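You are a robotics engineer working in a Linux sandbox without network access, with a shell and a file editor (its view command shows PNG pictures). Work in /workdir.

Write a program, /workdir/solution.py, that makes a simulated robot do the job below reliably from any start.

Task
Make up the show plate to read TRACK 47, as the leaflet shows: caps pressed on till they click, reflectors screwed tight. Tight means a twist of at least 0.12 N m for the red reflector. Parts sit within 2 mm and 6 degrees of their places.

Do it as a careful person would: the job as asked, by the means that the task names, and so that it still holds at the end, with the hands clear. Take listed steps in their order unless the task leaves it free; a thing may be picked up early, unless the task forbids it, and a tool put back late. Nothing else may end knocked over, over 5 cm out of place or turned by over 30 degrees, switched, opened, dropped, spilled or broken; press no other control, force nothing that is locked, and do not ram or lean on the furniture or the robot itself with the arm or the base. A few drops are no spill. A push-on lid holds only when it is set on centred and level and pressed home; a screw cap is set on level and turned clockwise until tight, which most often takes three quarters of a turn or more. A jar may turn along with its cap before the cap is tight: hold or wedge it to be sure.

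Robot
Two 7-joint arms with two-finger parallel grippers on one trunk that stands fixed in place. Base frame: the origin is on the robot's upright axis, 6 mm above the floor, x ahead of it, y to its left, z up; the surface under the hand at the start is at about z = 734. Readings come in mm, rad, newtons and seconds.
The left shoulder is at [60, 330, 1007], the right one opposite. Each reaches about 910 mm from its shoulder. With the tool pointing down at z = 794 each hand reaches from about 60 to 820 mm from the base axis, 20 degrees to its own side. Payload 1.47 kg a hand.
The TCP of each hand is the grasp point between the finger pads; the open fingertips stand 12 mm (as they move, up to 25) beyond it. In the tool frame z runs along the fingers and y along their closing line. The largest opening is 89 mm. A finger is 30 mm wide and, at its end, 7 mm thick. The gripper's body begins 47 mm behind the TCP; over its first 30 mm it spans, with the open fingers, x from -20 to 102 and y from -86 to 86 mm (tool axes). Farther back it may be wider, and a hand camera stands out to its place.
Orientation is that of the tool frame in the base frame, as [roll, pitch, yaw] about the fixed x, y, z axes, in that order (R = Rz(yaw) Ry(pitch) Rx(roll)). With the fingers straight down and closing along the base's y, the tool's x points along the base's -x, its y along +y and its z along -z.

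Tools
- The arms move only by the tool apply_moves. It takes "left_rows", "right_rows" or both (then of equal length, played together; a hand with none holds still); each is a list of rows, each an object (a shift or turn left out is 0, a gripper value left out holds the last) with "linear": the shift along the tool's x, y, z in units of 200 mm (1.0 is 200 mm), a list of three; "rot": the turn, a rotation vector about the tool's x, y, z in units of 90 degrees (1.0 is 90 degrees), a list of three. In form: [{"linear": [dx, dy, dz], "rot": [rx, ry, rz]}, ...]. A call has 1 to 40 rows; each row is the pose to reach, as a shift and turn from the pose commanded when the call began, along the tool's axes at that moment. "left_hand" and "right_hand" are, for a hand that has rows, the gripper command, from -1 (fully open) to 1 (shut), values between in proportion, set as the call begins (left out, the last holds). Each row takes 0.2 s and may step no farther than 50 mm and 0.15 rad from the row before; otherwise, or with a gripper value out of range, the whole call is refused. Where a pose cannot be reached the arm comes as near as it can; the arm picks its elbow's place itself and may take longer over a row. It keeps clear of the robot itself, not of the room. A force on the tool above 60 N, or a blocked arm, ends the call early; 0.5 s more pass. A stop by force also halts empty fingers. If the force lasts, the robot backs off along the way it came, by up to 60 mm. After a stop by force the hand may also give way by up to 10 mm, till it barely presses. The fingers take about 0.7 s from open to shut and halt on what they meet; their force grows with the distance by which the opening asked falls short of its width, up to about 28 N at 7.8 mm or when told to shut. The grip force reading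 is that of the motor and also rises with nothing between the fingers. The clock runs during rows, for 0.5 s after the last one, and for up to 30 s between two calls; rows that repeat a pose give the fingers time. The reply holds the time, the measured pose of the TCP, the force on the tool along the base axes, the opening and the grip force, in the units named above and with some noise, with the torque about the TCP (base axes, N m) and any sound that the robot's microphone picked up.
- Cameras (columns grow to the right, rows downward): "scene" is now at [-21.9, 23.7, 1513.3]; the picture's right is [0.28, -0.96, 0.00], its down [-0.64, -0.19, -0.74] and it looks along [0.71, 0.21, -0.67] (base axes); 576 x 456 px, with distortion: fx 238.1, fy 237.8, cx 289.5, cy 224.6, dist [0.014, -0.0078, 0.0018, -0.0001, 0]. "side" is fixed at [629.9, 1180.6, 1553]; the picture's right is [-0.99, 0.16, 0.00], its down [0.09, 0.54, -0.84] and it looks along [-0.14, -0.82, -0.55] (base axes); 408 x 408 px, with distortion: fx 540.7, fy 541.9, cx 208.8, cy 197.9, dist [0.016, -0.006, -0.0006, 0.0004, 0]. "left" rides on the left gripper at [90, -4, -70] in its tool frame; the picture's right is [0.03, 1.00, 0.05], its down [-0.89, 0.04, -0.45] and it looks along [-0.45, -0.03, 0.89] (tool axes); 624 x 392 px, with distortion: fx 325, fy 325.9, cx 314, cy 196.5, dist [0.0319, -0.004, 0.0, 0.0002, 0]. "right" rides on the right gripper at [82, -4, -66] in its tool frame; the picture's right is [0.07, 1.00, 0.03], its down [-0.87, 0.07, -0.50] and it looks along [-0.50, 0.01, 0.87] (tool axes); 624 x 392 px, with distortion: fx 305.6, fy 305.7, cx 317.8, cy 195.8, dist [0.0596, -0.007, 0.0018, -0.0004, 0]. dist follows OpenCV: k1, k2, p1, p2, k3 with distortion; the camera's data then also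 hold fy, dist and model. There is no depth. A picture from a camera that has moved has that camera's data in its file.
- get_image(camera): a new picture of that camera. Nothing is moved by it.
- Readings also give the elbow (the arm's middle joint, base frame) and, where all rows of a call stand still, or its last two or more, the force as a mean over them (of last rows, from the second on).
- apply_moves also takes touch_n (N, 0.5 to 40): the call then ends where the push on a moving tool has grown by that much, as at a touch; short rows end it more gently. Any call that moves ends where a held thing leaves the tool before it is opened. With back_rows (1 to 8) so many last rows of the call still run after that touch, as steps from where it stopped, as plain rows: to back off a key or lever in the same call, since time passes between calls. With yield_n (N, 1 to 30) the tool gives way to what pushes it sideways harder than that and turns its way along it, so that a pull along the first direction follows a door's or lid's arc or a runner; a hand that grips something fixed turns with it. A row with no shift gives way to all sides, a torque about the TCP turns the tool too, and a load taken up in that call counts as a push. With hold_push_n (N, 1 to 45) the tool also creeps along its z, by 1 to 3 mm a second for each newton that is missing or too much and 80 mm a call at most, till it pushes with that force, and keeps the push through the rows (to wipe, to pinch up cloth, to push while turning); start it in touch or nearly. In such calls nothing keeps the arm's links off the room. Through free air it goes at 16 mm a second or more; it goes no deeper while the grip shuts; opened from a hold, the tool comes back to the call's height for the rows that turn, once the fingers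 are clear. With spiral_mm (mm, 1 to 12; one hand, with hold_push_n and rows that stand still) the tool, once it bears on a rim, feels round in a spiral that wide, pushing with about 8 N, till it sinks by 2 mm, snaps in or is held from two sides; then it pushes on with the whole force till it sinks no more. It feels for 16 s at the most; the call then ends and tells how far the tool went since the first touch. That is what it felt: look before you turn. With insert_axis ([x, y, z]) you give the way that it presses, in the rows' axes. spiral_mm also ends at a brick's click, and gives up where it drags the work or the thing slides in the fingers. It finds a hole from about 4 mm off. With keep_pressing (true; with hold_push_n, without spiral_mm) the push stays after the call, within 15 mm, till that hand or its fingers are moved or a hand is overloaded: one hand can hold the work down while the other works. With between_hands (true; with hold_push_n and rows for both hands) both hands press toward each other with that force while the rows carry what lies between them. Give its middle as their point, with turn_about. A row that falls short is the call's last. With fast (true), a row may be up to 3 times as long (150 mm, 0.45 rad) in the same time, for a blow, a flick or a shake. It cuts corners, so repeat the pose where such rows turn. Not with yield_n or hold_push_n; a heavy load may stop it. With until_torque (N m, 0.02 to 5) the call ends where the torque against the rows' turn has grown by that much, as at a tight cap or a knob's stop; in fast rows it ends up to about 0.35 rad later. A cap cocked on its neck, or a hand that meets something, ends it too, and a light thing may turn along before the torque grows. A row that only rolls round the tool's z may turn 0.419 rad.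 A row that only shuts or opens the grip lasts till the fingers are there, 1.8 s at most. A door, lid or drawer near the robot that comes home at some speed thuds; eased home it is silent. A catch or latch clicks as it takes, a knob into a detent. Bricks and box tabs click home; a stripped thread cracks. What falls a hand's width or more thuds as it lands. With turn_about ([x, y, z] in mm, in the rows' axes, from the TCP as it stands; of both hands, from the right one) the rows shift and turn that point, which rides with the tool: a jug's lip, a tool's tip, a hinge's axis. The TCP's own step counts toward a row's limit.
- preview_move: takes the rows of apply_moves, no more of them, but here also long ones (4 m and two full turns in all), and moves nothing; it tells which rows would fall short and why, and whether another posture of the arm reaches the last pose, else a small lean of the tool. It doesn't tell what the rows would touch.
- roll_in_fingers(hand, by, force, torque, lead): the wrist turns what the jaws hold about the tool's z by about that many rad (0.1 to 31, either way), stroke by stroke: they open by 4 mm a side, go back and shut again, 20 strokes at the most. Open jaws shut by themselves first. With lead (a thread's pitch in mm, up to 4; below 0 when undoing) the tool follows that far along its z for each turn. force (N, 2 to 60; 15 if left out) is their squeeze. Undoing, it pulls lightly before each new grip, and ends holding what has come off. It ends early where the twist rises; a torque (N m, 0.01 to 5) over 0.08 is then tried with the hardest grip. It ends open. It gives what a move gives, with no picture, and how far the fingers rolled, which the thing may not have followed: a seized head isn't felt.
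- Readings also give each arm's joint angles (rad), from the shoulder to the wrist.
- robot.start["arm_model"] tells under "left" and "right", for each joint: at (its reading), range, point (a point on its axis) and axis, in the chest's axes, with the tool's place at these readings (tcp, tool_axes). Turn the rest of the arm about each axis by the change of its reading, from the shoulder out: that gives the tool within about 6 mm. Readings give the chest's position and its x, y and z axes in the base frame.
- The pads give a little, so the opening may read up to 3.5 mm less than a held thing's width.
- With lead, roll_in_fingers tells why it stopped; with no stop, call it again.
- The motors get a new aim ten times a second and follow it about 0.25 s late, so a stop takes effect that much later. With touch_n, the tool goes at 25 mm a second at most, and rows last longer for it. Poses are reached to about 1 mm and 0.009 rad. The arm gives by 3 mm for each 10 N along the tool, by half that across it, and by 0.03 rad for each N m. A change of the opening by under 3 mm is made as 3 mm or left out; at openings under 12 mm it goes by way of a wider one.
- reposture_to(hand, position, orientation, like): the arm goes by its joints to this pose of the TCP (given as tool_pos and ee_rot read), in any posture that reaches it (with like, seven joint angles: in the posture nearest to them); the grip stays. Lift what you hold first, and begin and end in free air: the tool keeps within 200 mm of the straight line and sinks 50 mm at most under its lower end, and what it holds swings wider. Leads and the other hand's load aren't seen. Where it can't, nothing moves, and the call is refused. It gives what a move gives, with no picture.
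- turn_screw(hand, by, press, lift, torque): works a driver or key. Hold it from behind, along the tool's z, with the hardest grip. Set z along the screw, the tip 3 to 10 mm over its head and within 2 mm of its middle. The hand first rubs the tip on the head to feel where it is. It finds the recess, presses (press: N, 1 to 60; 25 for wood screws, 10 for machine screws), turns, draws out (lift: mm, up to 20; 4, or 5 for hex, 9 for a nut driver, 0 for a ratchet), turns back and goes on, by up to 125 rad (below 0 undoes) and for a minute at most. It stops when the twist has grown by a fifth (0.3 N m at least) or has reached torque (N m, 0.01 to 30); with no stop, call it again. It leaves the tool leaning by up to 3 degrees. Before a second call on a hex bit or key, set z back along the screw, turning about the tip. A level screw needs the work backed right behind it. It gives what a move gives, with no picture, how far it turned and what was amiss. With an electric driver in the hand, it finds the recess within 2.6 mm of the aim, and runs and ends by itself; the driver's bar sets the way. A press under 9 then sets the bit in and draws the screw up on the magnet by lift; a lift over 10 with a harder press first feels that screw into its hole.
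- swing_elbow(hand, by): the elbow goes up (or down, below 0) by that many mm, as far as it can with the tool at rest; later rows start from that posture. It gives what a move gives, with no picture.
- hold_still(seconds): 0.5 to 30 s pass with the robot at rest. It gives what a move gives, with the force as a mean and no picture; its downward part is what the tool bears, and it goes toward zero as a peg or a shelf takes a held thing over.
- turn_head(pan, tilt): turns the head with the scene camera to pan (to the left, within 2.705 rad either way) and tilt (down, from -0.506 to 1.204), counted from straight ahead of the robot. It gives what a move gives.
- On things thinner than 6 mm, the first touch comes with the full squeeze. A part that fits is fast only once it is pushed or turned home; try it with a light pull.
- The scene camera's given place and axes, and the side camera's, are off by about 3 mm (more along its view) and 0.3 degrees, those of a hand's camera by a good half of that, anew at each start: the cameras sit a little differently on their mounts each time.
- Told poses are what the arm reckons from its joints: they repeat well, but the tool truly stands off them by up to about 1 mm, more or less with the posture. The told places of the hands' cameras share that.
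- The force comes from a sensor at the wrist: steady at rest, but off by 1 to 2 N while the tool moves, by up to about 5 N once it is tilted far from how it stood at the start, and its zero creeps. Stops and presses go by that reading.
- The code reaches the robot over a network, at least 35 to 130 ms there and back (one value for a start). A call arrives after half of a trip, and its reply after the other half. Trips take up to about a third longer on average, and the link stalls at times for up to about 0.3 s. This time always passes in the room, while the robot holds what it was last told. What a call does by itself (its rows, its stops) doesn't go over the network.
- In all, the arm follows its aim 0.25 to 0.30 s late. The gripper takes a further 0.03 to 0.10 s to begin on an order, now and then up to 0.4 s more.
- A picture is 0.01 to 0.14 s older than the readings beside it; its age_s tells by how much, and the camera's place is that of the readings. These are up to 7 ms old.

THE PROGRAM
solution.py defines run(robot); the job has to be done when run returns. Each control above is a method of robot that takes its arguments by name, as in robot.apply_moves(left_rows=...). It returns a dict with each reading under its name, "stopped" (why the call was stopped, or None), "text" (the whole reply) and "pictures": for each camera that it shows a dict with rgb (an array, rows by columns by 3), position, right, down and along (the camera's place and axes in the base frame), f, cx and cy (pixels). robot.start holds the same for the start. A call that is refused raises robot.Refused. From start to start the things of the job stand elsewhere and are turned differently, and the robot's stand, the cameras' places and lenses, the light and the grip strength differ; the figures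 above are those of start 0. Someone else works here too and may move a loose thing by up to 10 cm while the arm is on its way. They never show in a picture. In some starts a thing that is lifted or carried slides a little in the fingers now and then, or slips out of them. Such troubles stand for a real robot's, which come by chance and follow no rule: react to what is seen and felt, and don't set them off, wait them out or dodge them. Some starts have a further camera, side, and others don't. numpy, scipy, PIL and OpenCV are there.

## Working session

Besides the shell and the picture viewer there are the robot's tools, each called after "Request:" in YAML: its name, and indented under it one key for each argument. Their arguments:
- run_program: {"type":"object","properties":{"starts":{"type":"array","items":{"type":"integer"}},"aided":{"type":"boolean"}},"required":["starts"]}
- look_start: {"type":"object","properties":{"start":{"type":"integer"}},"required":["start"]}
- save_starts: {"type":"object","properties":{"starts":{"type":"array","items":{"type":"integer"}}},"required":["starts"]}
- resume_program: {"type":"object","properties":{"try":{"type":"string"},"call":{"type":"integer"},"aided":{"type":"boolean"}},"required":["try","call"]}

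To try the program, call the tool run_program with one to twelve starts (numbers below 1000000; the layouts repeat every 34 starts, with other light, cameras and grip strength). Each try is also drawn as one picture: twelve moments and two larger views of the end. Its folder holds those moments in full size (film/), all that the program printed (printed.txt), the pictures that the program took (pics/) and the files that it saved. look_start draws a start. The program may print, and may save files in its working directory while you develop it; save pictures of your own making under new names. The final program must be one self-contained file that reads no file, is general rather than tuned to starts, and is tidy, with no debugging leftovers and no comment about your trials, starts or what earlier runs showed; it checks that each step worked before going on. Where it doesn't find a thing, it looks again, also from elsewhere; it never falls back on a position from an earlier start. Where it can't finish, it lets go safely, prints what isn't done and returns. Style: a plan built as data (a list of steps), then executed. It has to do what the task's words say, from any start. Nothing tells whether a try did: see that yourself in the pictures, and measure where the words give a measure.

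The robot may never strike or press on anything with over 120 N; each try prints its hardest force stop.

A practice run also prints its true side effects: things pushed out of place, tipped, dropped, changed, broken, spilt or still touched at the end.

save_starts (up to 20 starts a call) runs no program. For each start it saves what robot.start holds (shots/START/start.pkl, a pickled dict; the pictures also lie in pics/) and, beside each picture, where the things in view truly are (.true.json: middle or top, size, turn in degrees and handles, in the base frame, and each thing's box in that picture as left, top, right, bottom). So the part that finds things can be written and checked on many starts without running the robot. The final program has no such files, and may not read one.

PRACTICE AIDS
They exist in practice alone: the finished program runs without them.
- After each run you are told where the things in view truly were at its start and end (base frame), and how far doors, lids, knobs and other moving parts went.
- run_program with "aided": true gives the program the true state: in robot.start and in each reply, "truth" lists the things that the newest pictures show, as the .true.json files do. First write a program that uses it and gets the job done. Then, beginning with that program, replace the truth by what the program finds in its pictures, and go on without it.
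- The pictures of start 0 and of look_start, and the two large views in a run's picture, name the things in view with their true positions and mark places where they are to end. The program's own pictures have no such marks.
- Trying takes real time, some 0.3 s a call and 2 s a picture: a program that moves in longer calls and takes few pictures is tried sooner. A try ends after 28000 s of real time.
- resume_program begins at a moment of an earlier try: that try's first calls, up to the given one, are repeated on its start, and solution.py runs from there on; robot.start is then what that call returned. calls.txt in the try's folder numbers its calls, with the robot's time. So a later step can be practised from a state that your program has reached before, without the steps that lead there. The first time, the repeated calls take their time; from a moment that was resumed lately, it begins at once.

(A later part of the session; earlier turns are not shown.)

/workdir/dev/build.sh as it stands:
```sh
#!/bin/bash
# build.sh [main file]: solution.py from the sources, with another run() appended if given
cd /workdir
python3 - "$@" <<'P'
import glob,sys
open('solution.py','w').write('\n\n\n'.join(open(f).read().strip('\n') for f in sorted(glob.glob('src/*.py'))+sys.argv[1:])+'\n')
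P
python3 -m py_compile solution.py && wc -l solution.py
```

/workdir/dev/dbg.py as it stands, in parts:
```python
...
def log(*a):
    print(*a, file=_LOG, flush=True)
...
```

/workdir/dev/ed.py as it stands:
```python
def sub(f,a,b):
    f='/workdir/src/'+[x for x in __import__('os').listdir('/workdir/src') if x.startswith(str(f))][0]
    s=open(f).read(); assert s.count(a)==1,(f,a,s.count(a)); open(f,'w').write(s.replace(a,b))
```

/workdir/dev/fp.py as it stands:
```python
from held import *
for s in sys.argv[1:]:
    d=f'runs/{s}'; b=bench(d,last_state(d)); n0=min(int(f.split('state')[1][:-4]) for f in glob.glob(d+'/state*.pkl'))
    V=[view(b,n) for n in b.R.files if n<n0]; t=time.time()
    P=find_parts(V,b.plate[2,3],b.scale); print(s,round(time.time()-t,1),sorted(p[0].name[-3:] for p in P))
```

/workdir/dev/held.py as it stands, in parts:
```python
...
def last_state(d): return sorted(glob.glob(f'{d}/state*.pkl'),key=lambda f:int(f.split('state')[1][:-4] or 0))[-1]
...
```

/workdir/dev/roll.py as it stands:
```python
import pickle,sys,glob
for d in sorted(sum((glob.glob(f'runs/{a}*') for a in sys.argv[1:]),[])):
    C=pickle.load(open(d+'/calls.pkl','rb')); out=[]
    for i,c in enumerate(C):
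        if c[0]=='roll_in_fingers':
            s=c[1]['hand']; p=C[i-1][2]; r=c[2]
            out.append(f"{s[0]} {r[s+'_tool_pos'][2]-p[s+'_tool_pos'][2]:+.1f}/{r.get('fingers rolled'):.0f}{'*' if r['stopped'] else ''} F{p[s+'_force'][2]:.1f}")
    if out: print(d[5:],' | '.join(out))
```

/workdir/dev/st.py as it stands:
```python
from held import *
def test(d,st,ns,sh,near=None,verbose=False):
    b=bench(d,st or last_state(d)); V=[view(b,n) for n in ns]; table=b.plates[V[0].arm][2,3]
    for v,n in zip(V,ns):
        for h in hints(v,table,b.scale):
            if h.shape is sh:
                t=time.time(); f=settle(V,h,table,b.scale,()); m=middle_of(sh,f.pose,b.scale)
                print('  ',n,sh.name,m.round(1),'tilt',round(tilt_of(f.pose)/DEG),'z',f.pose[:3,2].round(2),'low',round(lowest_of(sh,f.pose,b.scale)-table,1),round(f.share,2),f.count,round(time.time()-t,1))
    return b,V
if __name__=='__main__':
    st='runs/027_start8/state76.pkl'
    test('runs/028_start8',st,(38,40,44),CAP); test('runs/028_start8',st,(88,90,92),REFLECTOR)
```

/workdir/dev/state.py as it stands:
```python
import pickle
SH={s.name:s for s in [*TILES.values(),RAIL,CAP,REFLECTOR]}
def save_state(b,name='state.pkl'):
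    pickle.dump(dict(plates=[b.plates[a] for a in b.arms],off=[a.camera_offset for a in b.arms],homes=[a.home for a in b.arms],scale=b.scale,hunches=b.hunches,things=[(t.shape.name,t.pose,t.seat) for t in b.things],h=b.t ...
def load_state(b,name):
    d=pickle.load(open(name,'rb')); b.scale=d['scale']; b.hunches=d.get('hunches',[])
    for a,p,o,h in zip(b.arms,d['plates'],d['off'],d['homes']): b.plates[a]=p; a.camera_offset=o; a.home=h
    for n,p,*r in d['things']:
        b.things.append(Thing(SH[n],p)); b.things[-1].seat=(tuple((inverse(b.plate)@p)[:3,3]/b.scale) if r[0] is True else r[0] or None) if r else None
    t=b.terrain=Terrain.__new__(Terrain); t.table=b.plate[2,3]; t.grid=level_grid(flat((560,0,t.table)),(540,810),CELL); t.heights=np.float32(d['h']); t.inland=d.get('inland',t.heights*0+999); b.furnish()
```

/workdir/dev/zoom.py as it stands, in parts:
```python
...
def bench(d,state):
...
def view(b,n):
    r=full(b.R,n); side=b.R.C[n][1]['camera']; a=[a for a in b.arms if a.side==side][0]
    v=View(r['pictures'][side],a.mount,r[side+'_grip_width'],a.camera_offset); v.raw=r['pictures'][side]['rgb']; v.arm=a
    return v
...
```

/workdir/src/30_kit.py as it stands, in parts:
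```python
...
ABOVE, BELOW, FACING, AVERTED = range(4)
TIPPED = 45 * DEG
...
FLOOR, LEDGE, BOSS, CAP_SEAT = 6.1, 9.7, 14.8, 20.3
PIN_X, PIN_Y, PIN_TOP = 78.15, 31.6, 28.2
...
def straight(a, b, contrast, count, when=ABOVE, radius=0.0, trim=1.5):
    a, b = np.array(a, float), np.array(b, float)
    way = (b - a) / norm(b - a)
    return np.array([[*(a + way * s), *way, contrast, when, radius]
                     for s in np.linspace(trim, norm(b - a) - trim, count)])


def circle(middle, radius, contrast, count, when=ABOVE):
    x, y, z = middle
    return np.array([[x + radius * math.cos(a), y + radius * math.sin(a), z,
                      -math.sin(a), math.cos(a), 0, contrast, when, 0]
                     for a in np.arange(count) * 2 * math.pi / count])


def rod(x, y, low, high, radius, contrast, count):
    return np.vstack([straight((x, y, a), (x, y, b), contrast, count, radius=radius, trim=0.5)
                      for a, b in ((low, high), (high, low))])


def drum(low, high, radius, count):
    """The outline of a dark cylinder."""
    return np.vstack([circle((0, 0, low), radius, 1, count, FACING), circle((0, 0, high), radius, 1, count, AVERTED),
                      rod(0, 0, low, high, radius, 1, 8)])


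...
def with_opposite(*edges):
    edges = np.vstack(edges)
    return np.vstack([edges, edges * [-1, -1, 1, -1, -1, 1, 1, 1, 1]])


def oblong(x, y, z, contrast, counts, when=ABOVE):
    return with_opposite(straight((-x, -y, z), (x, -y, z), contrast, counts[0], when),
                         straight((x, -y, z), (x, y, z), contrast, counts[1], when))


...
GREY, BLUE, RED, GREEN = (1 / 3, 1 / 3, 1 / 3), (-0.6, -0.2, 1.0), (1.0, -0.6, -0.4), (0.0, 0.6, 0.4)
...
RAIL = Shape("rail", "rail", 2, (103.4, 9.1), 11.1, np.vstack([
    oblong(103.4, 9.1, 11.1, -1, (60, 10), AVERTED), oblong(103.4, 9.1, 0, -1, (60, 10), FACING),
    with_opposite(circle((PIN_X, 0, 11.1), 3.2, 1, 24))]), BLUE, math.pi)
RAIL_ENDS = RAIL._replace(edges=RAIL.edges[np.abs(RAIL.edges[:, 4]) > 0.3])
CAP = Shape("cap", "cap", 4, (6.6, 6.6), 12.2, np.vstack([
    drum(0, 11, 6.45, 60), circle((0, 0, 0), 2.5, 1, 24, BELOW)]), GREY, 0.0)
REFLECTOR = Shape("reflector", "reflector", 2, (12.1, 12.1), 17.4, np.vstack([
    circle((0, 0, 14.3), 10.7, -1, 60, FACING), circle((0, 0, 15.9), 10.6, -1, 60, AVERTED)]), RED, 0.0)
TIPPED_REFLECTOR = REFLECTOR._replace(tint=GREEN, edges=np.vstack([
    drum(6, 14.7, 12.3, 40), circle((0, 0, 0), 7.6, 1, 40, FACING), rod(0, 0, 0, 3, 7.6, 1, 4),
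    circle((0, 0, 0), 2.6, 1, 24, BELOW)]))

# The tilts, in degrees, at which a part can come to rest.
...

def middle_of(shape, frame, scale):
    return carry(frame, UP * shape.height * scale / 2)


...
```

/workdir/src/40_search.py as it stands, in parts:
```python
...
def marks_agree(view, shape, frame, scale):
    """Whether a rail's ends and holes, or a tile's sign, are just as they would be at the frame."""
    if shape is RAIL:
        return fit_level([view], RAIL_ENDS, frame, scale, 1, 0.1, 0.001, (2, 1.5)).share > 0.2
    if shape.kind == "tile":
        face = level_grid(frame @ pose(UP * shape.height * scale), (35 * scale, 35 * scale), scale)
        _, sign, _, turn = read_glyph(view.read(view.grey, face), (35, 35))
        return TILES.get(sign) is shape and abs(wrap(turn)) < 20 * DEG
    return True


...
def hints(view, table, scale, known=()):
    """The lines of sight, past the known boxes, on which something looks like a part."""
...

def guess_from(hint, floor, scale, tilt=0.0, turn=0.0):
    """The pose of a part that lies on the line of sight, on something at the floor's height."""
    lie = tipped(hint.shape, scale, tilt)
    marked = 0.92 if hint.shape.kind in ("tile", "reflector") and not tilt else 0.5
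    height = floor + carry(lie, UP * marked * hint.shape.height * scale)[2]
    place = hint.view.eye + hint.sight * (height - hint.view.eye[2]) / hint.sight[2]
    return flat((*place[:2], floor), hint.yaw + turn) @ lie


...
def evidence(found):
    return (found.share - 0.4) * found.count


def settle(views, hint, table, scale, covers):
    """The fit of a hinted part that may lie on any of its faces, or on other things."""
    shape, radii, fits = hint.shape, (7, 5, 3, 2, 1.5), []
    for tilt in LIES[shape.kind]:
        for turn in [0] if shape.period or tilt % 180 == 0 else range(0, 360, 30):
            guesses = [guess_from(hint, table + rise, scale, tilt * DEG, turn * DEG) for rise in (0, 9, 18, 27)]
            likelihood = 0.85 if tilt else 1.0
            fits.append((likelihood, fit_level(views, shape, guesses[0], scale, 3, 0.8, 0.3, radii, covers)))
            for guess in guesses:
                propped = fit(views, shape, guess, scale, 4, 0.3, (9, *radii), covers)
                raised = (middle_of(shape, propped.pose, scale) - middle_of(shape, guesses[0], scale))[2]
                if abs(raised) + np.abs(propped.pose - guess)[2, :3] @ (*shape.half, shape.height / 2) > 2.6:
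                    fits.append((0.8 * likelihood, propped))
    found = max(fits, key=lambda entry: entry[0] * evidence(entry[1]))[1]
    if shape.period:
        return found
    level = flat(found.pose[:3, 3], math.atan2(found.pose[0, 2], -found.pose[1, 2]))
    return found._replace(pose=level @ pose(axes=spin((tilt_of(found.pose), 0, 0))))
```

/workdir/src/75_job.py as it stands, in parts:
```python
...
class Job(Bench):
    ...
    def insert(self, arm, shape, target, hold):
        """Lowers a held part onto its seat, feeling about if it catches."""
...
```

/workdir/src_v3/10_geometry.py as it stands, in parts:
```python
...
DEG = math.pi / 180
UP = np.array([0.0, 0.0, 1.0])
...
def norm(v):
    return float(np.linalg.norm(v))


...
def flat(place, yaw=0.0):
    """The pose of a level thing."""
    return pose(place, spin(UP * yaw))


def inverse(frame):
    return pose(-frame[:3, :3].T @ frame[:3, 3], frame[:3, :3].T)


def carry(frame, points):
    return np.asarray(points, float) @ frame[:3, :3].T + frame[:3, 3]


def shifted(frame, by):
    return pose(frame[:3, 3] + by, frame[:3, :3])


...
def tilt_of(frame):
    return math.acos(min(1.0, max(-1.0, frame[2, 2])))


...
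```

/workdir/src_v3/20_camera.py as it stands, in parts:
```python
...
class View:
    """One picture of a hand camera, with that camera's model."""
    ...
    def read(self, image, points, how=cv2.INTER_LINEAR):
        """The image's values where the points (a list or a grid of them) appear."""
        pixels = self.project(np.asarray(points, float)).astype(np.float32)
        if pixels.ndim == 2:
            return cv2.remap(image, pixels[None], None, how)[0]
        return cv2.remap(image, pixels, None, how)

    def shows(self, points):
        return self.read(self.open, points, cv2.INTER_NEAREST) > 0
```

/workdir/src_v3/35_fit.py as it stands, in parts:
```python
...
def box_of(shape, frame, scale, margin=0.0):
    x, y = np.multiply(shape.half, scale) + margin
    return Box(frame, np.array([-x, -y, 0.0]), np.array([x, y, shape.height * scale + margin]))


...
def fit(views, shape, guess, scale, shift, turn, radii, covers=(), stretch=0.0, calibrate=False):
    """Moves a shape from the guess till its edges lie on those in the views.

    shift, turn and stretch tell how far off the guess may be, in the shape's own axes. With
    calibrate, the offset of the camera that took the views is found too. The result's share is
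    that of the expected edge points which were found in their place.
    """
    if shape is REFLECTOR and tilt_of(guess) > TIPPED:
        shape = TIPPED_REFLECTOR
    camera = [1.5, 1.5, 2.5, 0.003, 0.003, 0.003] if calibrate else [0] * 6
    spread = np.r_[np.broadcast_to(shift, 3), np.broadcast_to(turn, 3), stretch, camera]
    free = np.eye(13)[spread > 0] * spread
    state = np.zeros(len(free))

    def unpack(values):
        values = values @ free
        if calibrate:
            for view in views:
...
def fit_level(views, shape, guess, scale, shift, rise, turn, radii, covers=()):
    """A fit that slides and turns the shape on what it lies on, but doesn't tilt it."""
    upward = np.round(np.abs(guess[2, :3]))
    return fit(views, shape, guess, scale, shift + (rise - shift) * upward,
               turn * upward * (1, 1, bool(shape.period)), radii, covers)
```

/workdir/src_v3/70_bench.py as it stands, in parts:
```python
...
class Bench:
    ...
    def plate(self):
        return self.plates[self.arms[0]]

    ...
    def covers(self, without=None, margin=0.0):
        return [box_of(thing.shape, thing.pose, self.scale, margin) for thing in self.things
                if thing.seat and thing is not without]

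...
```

View /workdir/dev/m1.png

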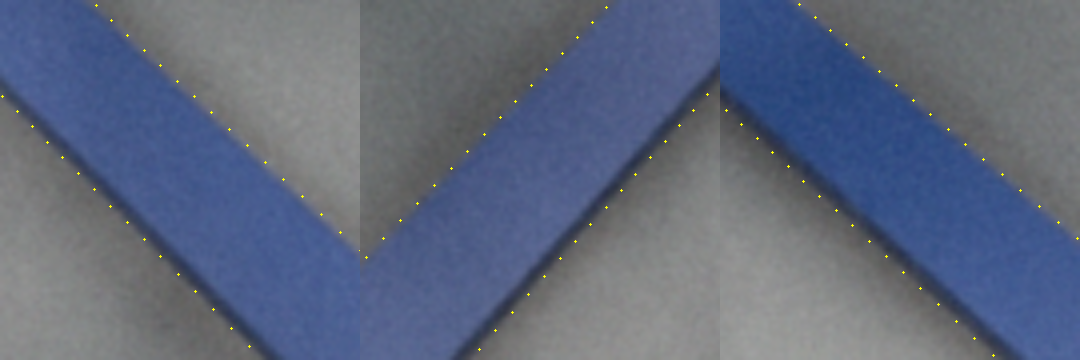

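```bash
cd /workdir && cat > dev/t10.py <<'E'
from st import *
lin=View.tinted
def tinted(self,mix):
    if len(mix)==4: return cv2.transform(np.log(self.rgb+mix[3])*(60+mix[3]),np.array([mix[:3]]))
    return lin(self,mix)
View.tinted=tinted
def rail(w,h,tint,top=False):
    e=[oblong(103.4,w,h,-1,(60,10))] if top else [oblong(103.4, w, h, -1, (60, 10), AVERTED), oblong(103.4, w, 0, -1, (60, 10), FACING)]
    return RAIL._replace(tint=tint,edges=np.vstack(e+[with_opposite(circle((PIN_X, 0, h), 3.2, 1, 24))]))
Ms={'now':RAIL,'top':rail(9.0,11,BLUE,True),'log15':rail(9.0,11,(-.7,-.3,1,15)),'log5':rail(9.0,11,(-.7,-.3,1,5)),'mix':rail(9.0,11,(-.8,-.3,.9))}
R={(k,m):[] for k in ('table','held','seat') for m in Ms}
for d in sorted(glob.glob('runs/033_*')+glob.glob('runs/034_*')):
    b=bench(d,last_state(d)); c={'table':0,'held':0,'seat':0}
    for n in list(b.R.files)[::-1]:
        for t in b.R.C[n][2]['truth']:
            if 'rail' in t['name'] and 'centre' in t and t['tilt']==0:
                h=t['centre'][2]-b.plate[2,3]; k='table' if h<9 else 'seat' if h<20 else 'held'
                if c[k]>=6: continue
                v=view(b,n); F=flat(np.array(t['centre'])-UP*5.5*b.scale,t['yaw']*DEG)
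                if k!='held': F[2,3]=b.plates[v.arm][2,3]+(k=='seat')*LEDGE*b.scale
                if norm(v.eye-F[:3,3])>270 or not v.shows([F[:3,3]])[0] and k!='held': continue
                c[k]+=1
                for m,M in Ms.items():
                    f=fit_level([v],M,F,b.scale,2,.15,.03,(7,5,3,2,1.5)); o=(inverse(F)@f.pose)[:3,3]; e=carry(inverse(F),v.eye)
                    R[k,m].append((f.share,o[0]*np.sign(e[0]),o[1]*np.sign(e[1])))
for k,r in R.items():
    r=np.array(r); print(k,len(r),'share',np.percentile(r[:,0],[5,25,50]),'bias',np.median(r[:,1:],0),'90%',np.percentile(abs(r[:,1:]),90,axis=0))
E
python3 dev/t10.py
```

```text
('table', 'now') 96 share [0.41 0.55 0.65] bias [0.1  0.25] 90% [0.98 1.38]
('table', 'top') 96 share [0.69 0.84 0.92] bias [0.15 0.29] 90% [0.86 1.32]
('table', 'log15') 96 share [0.46 0.57 0.74] bias [-0.1   0.13] 90% [1.22 1.29]
('table', 'log5') 96 share [0.44 0.56 0.71] bias [-0.09  0.11] 90% [1.45 1.27]
('table', 'mix') 96 share [0.56 0.69 0.85] bias [0.01 0.17] 90% [0.87 1.22]
('held', 'now') 54 share [0.49 0.56 0.63] bias [0.04 0.14] 90% [1.01 0.99]
('held', 'top') 54 share [0.58 0.71 0.78] bias [0.06 0.13] 90% [0.97 0.96]
('held', 'log15') 54 share [0.62 0.72 0.79] bias [-0.    0.25] 90% [0.86 0.9 ]
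('held', 'log5') 54 share [0.6  0.7  0.76] bias [-0.01  0.26] 90% [0.86 0.91]
('held', 'mix') 54 share [0.73 0.79 0.84] bias [0.06 0.19] 90% [0.93 0.98]
('seat', 'now') 78 share [0.25 0.35 0.44] bias [0.   0.09] 90% [2.9  1.22]
('seat', 'top') 78 share [0.48 0.64 0.69] bias [ 0.   -0.05] 90% [2.86 1.05]
('seat', 'log15') 78 share [0.28 0.36 0.47] bias [0.16 0.28] 90% [2.18 1.43]
('seat', 'log5') 78 share [0.31 0.37 0.46] bias [0.27 0.39] 90% [2.07 1.58]
('seat', 'mix') 78 share [0.25 0.35 0.44] bias [ 0.17 -0.01] 90% [2.73 2.07]
```

```bash
cd /workdir && cat > dev/t11.py <<'E'
from st import *
def rail(l,w,h,r=3.2): return RAIL._replace(edges=np.vstack([oblong(l,w,h,-1,(60,10)),with_opposite(circle((PIN_X, 0, h), r, 1, 24))]))
Ms={a:rail(*a) for a in [(103.4,9,11),(103.4,9.15,11),(103.4,9.3,11),(103.4,8.85,11),(103.4,9.15,11,3.0),(103.4,9.15,11,3.4),(103.0,9.15,11),(103.8,9.15,11),(103.4,9.15,10.6),(103.4,9.15,10.2)]}
R={m:[] for m in Ms}
for d in sorted(glob.glob('runs/033_*')+glob.glob('runs/034_*')):
    b=bench(d,last_state(d)); c=0
    for n in list(b.R.files)[::-1]:
        for t in b.R.C[n][2]['truth']:
            if 'rail' in t['name'] and 'centre' in t and t['tilt']==0 and t['centre'][2]-b.plate[2,3]<9 and c<8:
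                v=view(b,n); F=flat((*t['centre'][:2],b.plates[v.arm][2,3]),t['yaw']*DEG)
                if norm(v.eye-F[:3,3])>270 or not v.shows([F[:3,3]])[0]: continue
                c+=1
                for m,M in Ms.items():
                    f=fit_level([v],M,F,b.scale,2,.15,.03,(7,5,3,2,1.5)); g=fit_level([v],M,f.pose,b.scale,2,3,.03,(3,2,1.5))
                    R[m].append((f.share,g.share,(g.pose-F)[2,3]))
for k,r in R.items():
    r=np.array(r); print(k,len(r),'share',np.percentile(r[:,0],[5,25,50]),r[:,:2].mean(0).round(3),'dz',np.percentile(r[:,2],[25,50,75]))
E
python3 dev/t11.py
```

```text
(103.4, 9, 11) 128 share [0.68 0.85 0.94] [0.91 0.94] dz [-1.28 -0.99 -0.67]
(103.4, 9.15, 11) 128 share [0.45 0.61 0.83] [0.78 0.93] dz [-2.65 -2.1  -1.05]
(103.4, 9.3, 11) 128 share [0.4  0.49 0.63] [0.65 0.85] dz [-3.96 -3.44 -1.12]
(103.4, 8.85, 11) 128 share [0.81 0.87 0.94] [0.93 0.94] dz [-0.31  0.1   0.44]
(103.4, 9.15, 11, 3.0) 128 share [0.44 0.58 0.79] [0.74 0.89] dz [-2.66 -2.13 -1.09]
(103.4, 9.15, 11, 3.4) 128 share [0.44 0.67 0.84] [0.8  0.95] dz [-2.58 -2.13 -0.97]
(103.0, 9.15, 11) 128 share [0.46 0.61 0.82] [0.78 0.91] dz [-2.61 -1.95 -0.84]
(103.8, 9.15, 11) 128 share [0.43 0.61 0.8 ] [0.76 0.93] dz [-2.8  -2.28 -1.37]
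(103.4, 9.15, 10.6) 128 share [0.47 0.67 0.86] [0.81 0.93] dz [-2.3  -1.81 -0.64]
(103.4, 9.15, 10.2) 128 share [0.54 0.78 0.9 ] [0.85 0.93] dz [-1.92 -1.51 -0.26]
```

```bash
cd /workdir && cat > /tmp/e.py <<'E'
import sys; sys.path.insert(0,'/workdir/dev')
from ed import *
sub(30,'''    oblong(103.4, 9.1, 11.1, -1, (60, 10), AVERTED), oblong(103.4, 9.1, 0, -1, (60, 10), FACING),
    with_opposite(circle((PIN_X, 0, 11.1), 3.2, 1, 24))]), BLUE, math.pi)
RAIL_ENDS = RAIL._replace(edges=RAIL.edges[np.abs(RAIL.edges[:, 4]) > 0.3])
''','''    oblong(103.4, 8.85, 11, -1, (60, 10)), with_opposite(circle((PIN_X, 0, 11), 3.3, 1, 24))]), BLUE, math.pi)
''')
sub(30,'''TIPPED_REFLECTOR = REFLECTOR._replace(tint=GREEN, edges=np.vstack([
    drum(6, 14.7, 12.3, 40), circle((0, 0, 0), 7.6, 1, 40, FACING), rod(0, 0, 0, 3, 7.6, 1, 4),
    circle((0, 0, 0), 2.6, 1, 24, BELOW)]))
''','''TIPPED_LOOKS = {
    "rail": RAIL._replace(edges=np.vstack([
        straight((x * way, 9, 5.5 + 5.35 * way), (103.4 * way, 9, 5.5 + z * way), -1, count, radius=0.01)
        for x, z, count in ((-103.4, 5.35, 60), (103.4, -5.35, 16)) for way in (1, -1)])),
    "reflector": REFLECTOR._replace(tint=GREEN, edges=np.vstack([
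        drum(6, 14.7, 12.3, 40), circle((0, 0, 0), 7.6, 1, 40, FACING), rod(0, 0, 0, 3, 7.6, 1, 4),
        circle((0, 0, 0), 2.6, 1, 24, BELOW)])),
}
''')
sub(30,'''def oblong(x, y, z, contrast, counts, when=ABOVE):
    return with_opposite(straight((-x, -y, z), (x, -y, z), contrast, counts[0], when),
                         straight((x, -y, z), (x, y, z), contrast, counts[1], when))
''','''def oblong(x, y, z, contrast, counts):
    return with_opposite(straight((-x, -y, z), (x, -y, z), contrast, counts[0]),
                         straight((x, -y, z), (x, y, z), contrast, counts[1]))
''')
sub(30,'''def middle_of(''','''def looks_of(shape, frame):
    """The shape with the edges that show as it lies."""
    return TIPPED_LOOKS.get(shape.name, shape) if tilt_of(frame) > TIPPED else shape


def middle_of(''')
sub(35,'''    if shape is REFLECTOR and tilt_of(guess) > TIPPED:
        shape = TIPPED_REFLECTOR
''','''    shape = looks_of(shape, guess)
''')
sub(40,'''        return fit_level([view], RAIL_ENDS, frame, scale, 1, 0.1, 0.001, (2, 1.5)).share > 0.2
''','''        edges = looks_of(shape, frame).edges
        ends = shape._replace(name="rail's ends", edges=edges[np.abs(edges[:, 3]) < 0.95])
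        return fit_level([view], ends, frame, scale, 1, 0.1, 0.001, (2, 1.5)).share > 0.2
''')
sub(40,'''def guess_from(hint, floor, scale, tilt=0.0, turn=0.0):''','''def guess_from(hint, floor, scale, tilt=0.0, turn=0.0, slide=0.0):''')
sub(40,'''hint.yaw + turn) @ lie''','''hint.yaw + turn) @ shifted(lie, (slide, 0, 0))''')
sub(40,'''        for turn in [0] if shape.period or tilt % 180 == 0 else range(0, 360, 30):
            guesses = [guess_from(hint, table + rise, scale, tilt * DEG, turn * DEG) for rise in (0, 9, 18, 27)]
''','''        turns = [0] if shape.period or tilt % 180 == 0 else np.arange(12) * 30 * DEG
        for turn, slide in itertools.product(turns, (0, -10, 10, -20, 20) if shape is RAIL else [0]):
            guesses = [guess_from(hint, table + rise, scale, tilt * DEG, turn, slide) for rise in (0, 9, 18, 27)]
''')
E
python3 /tmp/e.py; cat > dev/t12.py <<'E'
from st import *
kind=sys.argv[1]
for d in sys.argv[2:]:
    d='runs/'+d; b=bench(d,last_state(d)); L=open(d+'/log.txt').read().split('\n'); cur=None; ns=None
    for l in L:
        if l.startswith('== '): cur=l[3:].split(' (')[0]
        if '>look_about' in l: ns=[]
        m=re.match(r'   #(\d+) pic',l)
        if m and ns is not None: ns.append(int(m[1]))
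        if l.startswith(' = found') and cur and kind in cur and ns:
            sh=SH[cur]; V=[view(b,n) for n in ns]; table=b.plates[V[0].arm][2,3]
            T={(*t['centre'],t['tilt']) for n in ns for t in b.R.C[n][2]['truth'] if kind in t['name'] and 'centre' in t}
            F=[settle(V,h,table,b.scale,()) for v in V for h in hints(v,table,b.scale) if h.shape is sh]
            out=[]
            for f in sorted(F,key=evidence,reverse=True)[:3]:
                mid=middle_of(sh,f.pose,b.scale); t=min(T,key=lambda t:norm(t[:3]-mid))
                out.append(f"{(mid-t[:3]).round().astype(int)} {tilt_of(f.pose)/DEG:.0f}/{t[3]} {f.share:.2f} e{evidence(f):.0f}")
            print(d[5:],ns[0],' | '.join(out)); ns=None
E
python3 dev/t12.py rail 035_start3 034_start3 034_start10 034_start5 033_start17 033_start12 $(cd runs; ls -d 030* 031*)
```

```text
035_start3 5 
035_start3 15 [ 17   4 -13] 3/104 0.51 e42 | [ 17   3 -13] 3/104 0.50 e38
035_start3 25 [ 17   3 -13] 3/104 0.54 e53 | [ 17   2 -13] 3/104 0.53 e51
035_start3 48 [0 0 0] 0/0 0.99 e253 | [0 0 0] 0/0 0.99 e251
035_start3 58 [0 0 0] 0/0 0.99 e260 | [0 0 0] 0/0 0.99 e260 | [0 0 0] 0/0 0.99 e260
034_start3 325 [-1  0 -1] 0/0 0.83 e165 | [-1  0 -1] 0/0 0.81 e159 | [-1  0 -1] 0/0 0.81 e159
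034_start3 331 [ 0 -1  0] 0/0 1.00 e245 | [ 0 -1  0] 0/0 1.00 e243 | [0 0 0] 1/0 0.88 e160
034_start3 350 [-1  0  0] 1/0 0.88 e186 | [-1  0  0] 1/0 0.88 e185 | [-1  0  0] 1/0 0.87 e184
034_start3 356 [0 0 0] 0/0 1.00 e247 | [0 0 0] 0/0 1.00 e247 | [0 0 0] 1/0 0.86 e151
034_start3 377 [ -7 -22  17] 0/0 0.00 e-0 | [-6 -8 10] 86/0 0.38 e-5
034_start10 514 [0 0 1] 0/0 0.99 e290 | [0 0 1] 0/0 0.99 e290 | [0 0 1] 0/0 0.99 e289
034_start5 303 [1 1 1] 0/0 0.91 e244 | [1 1 1] 0/0 0.91 e243 | [1 1 1] 0/0 0.91 e243
033_start17 387 [-1  0 -1] 0/0 0.89 e216 | [-1  0 -1] 0/0 0.89 e216 | [-1  0 -1] 0/0 0.89 e215
033_start17 402 [ 0  0 -1] 0/0 0.91 e223 | [ 0  0 -1] 0/0 0.90 e221 | [ 0  0 -1] 0/0 0.90 e219
033_start12 383 [ 0  0 -1] 0/0 0.94 e235 | [ 0  0 -1] 0/0 0.94 e233
030_start3 14 
030_start3 20 
030_start3 26 [ 0 -1  0] 90/90 0.99 e314 | [ 0 -1  0] 90/90 0.99 e313 | [ 0 -1  0] 90/90 0.98 e312
030_start3 38 [0 0 1] 90/90 1.00 e216 | [0 0 1] 90/90 1.00 e216
030_start3 44 [-1  0  1] 90/90 0.98 e278 | [-1  0  1] 90/90 0.97 e277 | [-1  0  1] 90/90 0.97 e276
030_start3 71 [ 0 -1  0] 90/90 0.98 e411 | [ 0 -1  0] 90/90 0.98 e409 | [ 0 -1  0] 90/90 0.97 e408
030_start3 96 [-1  0  0] 0/0 0.97 e501 | [-1  0  0] 0/0 0.97 e500 | [-1  0  0] 0/0 0.97 e498
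030_start3 169 [-1  0  0] 0/0 1.00 e501 | [-1  0  0] 0/0 1.00 e500 | [-1  0  0] 0/0 1.00 e500Traceback (most recent call last):
  File "/workdir/dev/t12.py", line 4, in <module>
    d='runs/'+d; b=bench(d,last_state(d)); L=open(d+'/log.txt').read().split('\n'); cur=None; ns=None
                           ~~~~~~~~~~^^^
  File "/workdir/dev/held.py", line 3, in last_state
    def last_state(d): return sorted(glob.glob(f'{d}/state*.pkl'),key=lambda f:int(f.split('state')[1][:-4] or 0))[-1]
                              ~~~~~~~~~~~~~~~~~~~~~~~~~~~~~~~~~~~~~~~~~~~~~~~~~~~~~~~~~~~~~~~~~~~~~~~~~~~~~~~~~~~~^^^^
IndexError: list index out of range
```

```bash
cd /workdir && cat > dev/t13.py <<'E'
from st import *
for d,nss in (('runs/035_start3',[(5,7,9),(15,17,19),(25,27,29)]),('runs/034_start3',[(377,379,381)])):
  for ns in nss:
    b=bench(d,'runs/034_start3/state374.pkl'); V=[view(b,n) for n in b.R.files if ns[0]<=n<=ns[-1]+1][:3]; table=b.plates[V[0].arm][2,3]; sh=RAIL
    known=[box_of(sh,t.pose,b.scale,1.5) for t in b.things if t.shape is sh]
    F=[settle(V,h,table,b.scale,b.covers()) for v in V for h in hints(v,table,b.scale,known) if h.shape is sh]
    print(ns,[(middle_of(sh,f.pose,b.scale).round(),round(tilt_of(f.pose)/DEG),round(f.share,2),round(evidence(f))) for f in F])
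f=max(F,key=evidence)
b=bench('runs/035_start3','runs/034_start3/state374.pkl')
for n in (11,21,31):
    n=min(b.R.files,key=lambda k:abs(k-n)); v=view(b,n)
    g=max((fit_level([v],sh,shifted(f.pose,(x,y,0)),b.scale,2,.15,.05,(7,5,3,2,1.5),b.covers()) for x in (0,-6,6) for y in (0,-6,6)),key=lambda r:r.share)
    print(n,middle_of(sh,g.pose,b.scale),g.share,marks_agree(v,sh,g.pose,b.scale))
E
python3 dev/t13.py;  python3 dev/t10.py 2>&1 | grep now; python3 dev/fp.py 034_start3 034_start10 034_start11
```

```text
(5, 7, 9) [(array([586.,  12., 765.]), 103, 0.9, 158)]
(15, 17, 19) [(array([586.,  12., 765.]), 104, 0.86, 163), (array([586.,  12., 765.]), 104, 0.87, 166), (array([586.,  12., 765.]), 104, 0.86, 163), (array([586.,  12., 765.]), 104, 0.86, 163)]
(25, 27, 29) [(array([586.,  12., 765.]), 104, 0.9, 179), (array([586.,  12., 765.]), 104, 0.91, 181), (array([586.,  12., 765.]), 104, 0.9, 180), (array([586.,  12., 765.]), 104, 0.9, 180), (array([586.,  12., 765.]), 104, 0.9, 180)]
(377, 379, 381) [(array([586.,  12., 765.]), 103, 0.91, 159), (array([586.,  12., 765.]), 103, 0.91, 159)]
11 [586.16  13.05 764.67] 0.6634615384615384 True
21 [586.08  12.63 764.63] 0.5257731958762887 True
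31 [586.37   7.06 764.7 ] 0.7878787878787878 True
    Ms={'now':RAIL,'top':rail(9.0,11,BLUE,True),'log15':rail(9.0,11,(-.7,-.3,1,15)),'log5':rail(9.0,11,(-.7,-.3,1,5)),'mix':rail(9.0,11,(-.8,-.3,.9))}
034_start3 7.2 ['ail', 'ail', 'cap', 'cap', 'cap', 'cap', 'e 1', 'e 4', 'e 7', 'e A', 'e C', 'e K', 'e P', 'e R', 'e T', 'tor', 'tor']
034_start10 7.2 ['ail', 'ail', 'cap', 'cap', 'cap', 'cap', 'e 1', 'e 1', 'e 4', 'e 7', 'e A', 'e C', 'e K', 'e P', 'e R', 'e T', 'tor', 'tor']
034_start11 6.7 ['ail', 'ail', 'cap', 'cap', 'cap', 'cap', 'e 1', 'e 4', 'e 7', 'e A', 'e C', 'e K', 'e P', 'e R', 'e T', 'tor', 'tor']
```

```bash
cd /workdir && cat > dev/t10.py <<'E'
from st import *
from collections import Counter
for d in sorted(glob.glob('runs/033_*')+glob.glob('runs/034_*')):
    n0=min(int(f.split('state')[1][:-4]) for f in glob.glob(d+'/state*.pkl'))
    T=pickle.load(open(f'{d}/state{n0}.pkl','rb'))['things']; c=Counter(t[0] for t in T)
    odd=[n for n in SH if c[n]!=SH[n].count]
    if odd: print(d,[(n,[t[1][:2,3].round() for t in T if t[0]==n]) for n in odd])
E
cp dev/t10.py dev/odd.py; sed -i "s/sorted(glob.glob('runs\/033_\*')+glob.glob('runs\/034_\*'))/sorted(sum((glob.glob(f'runs\/{a}_*') for a in sys.argv[1:]),[]))/" dev/odd.py; python3 dev/odd.py 033 034; dev/build.sh dev/state.py dev/dbg.py
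```

```text
runs/033_start17 [('tile 1', [array([530., 198.]), array([ 852., -217.])])]
1803 solution.py
```

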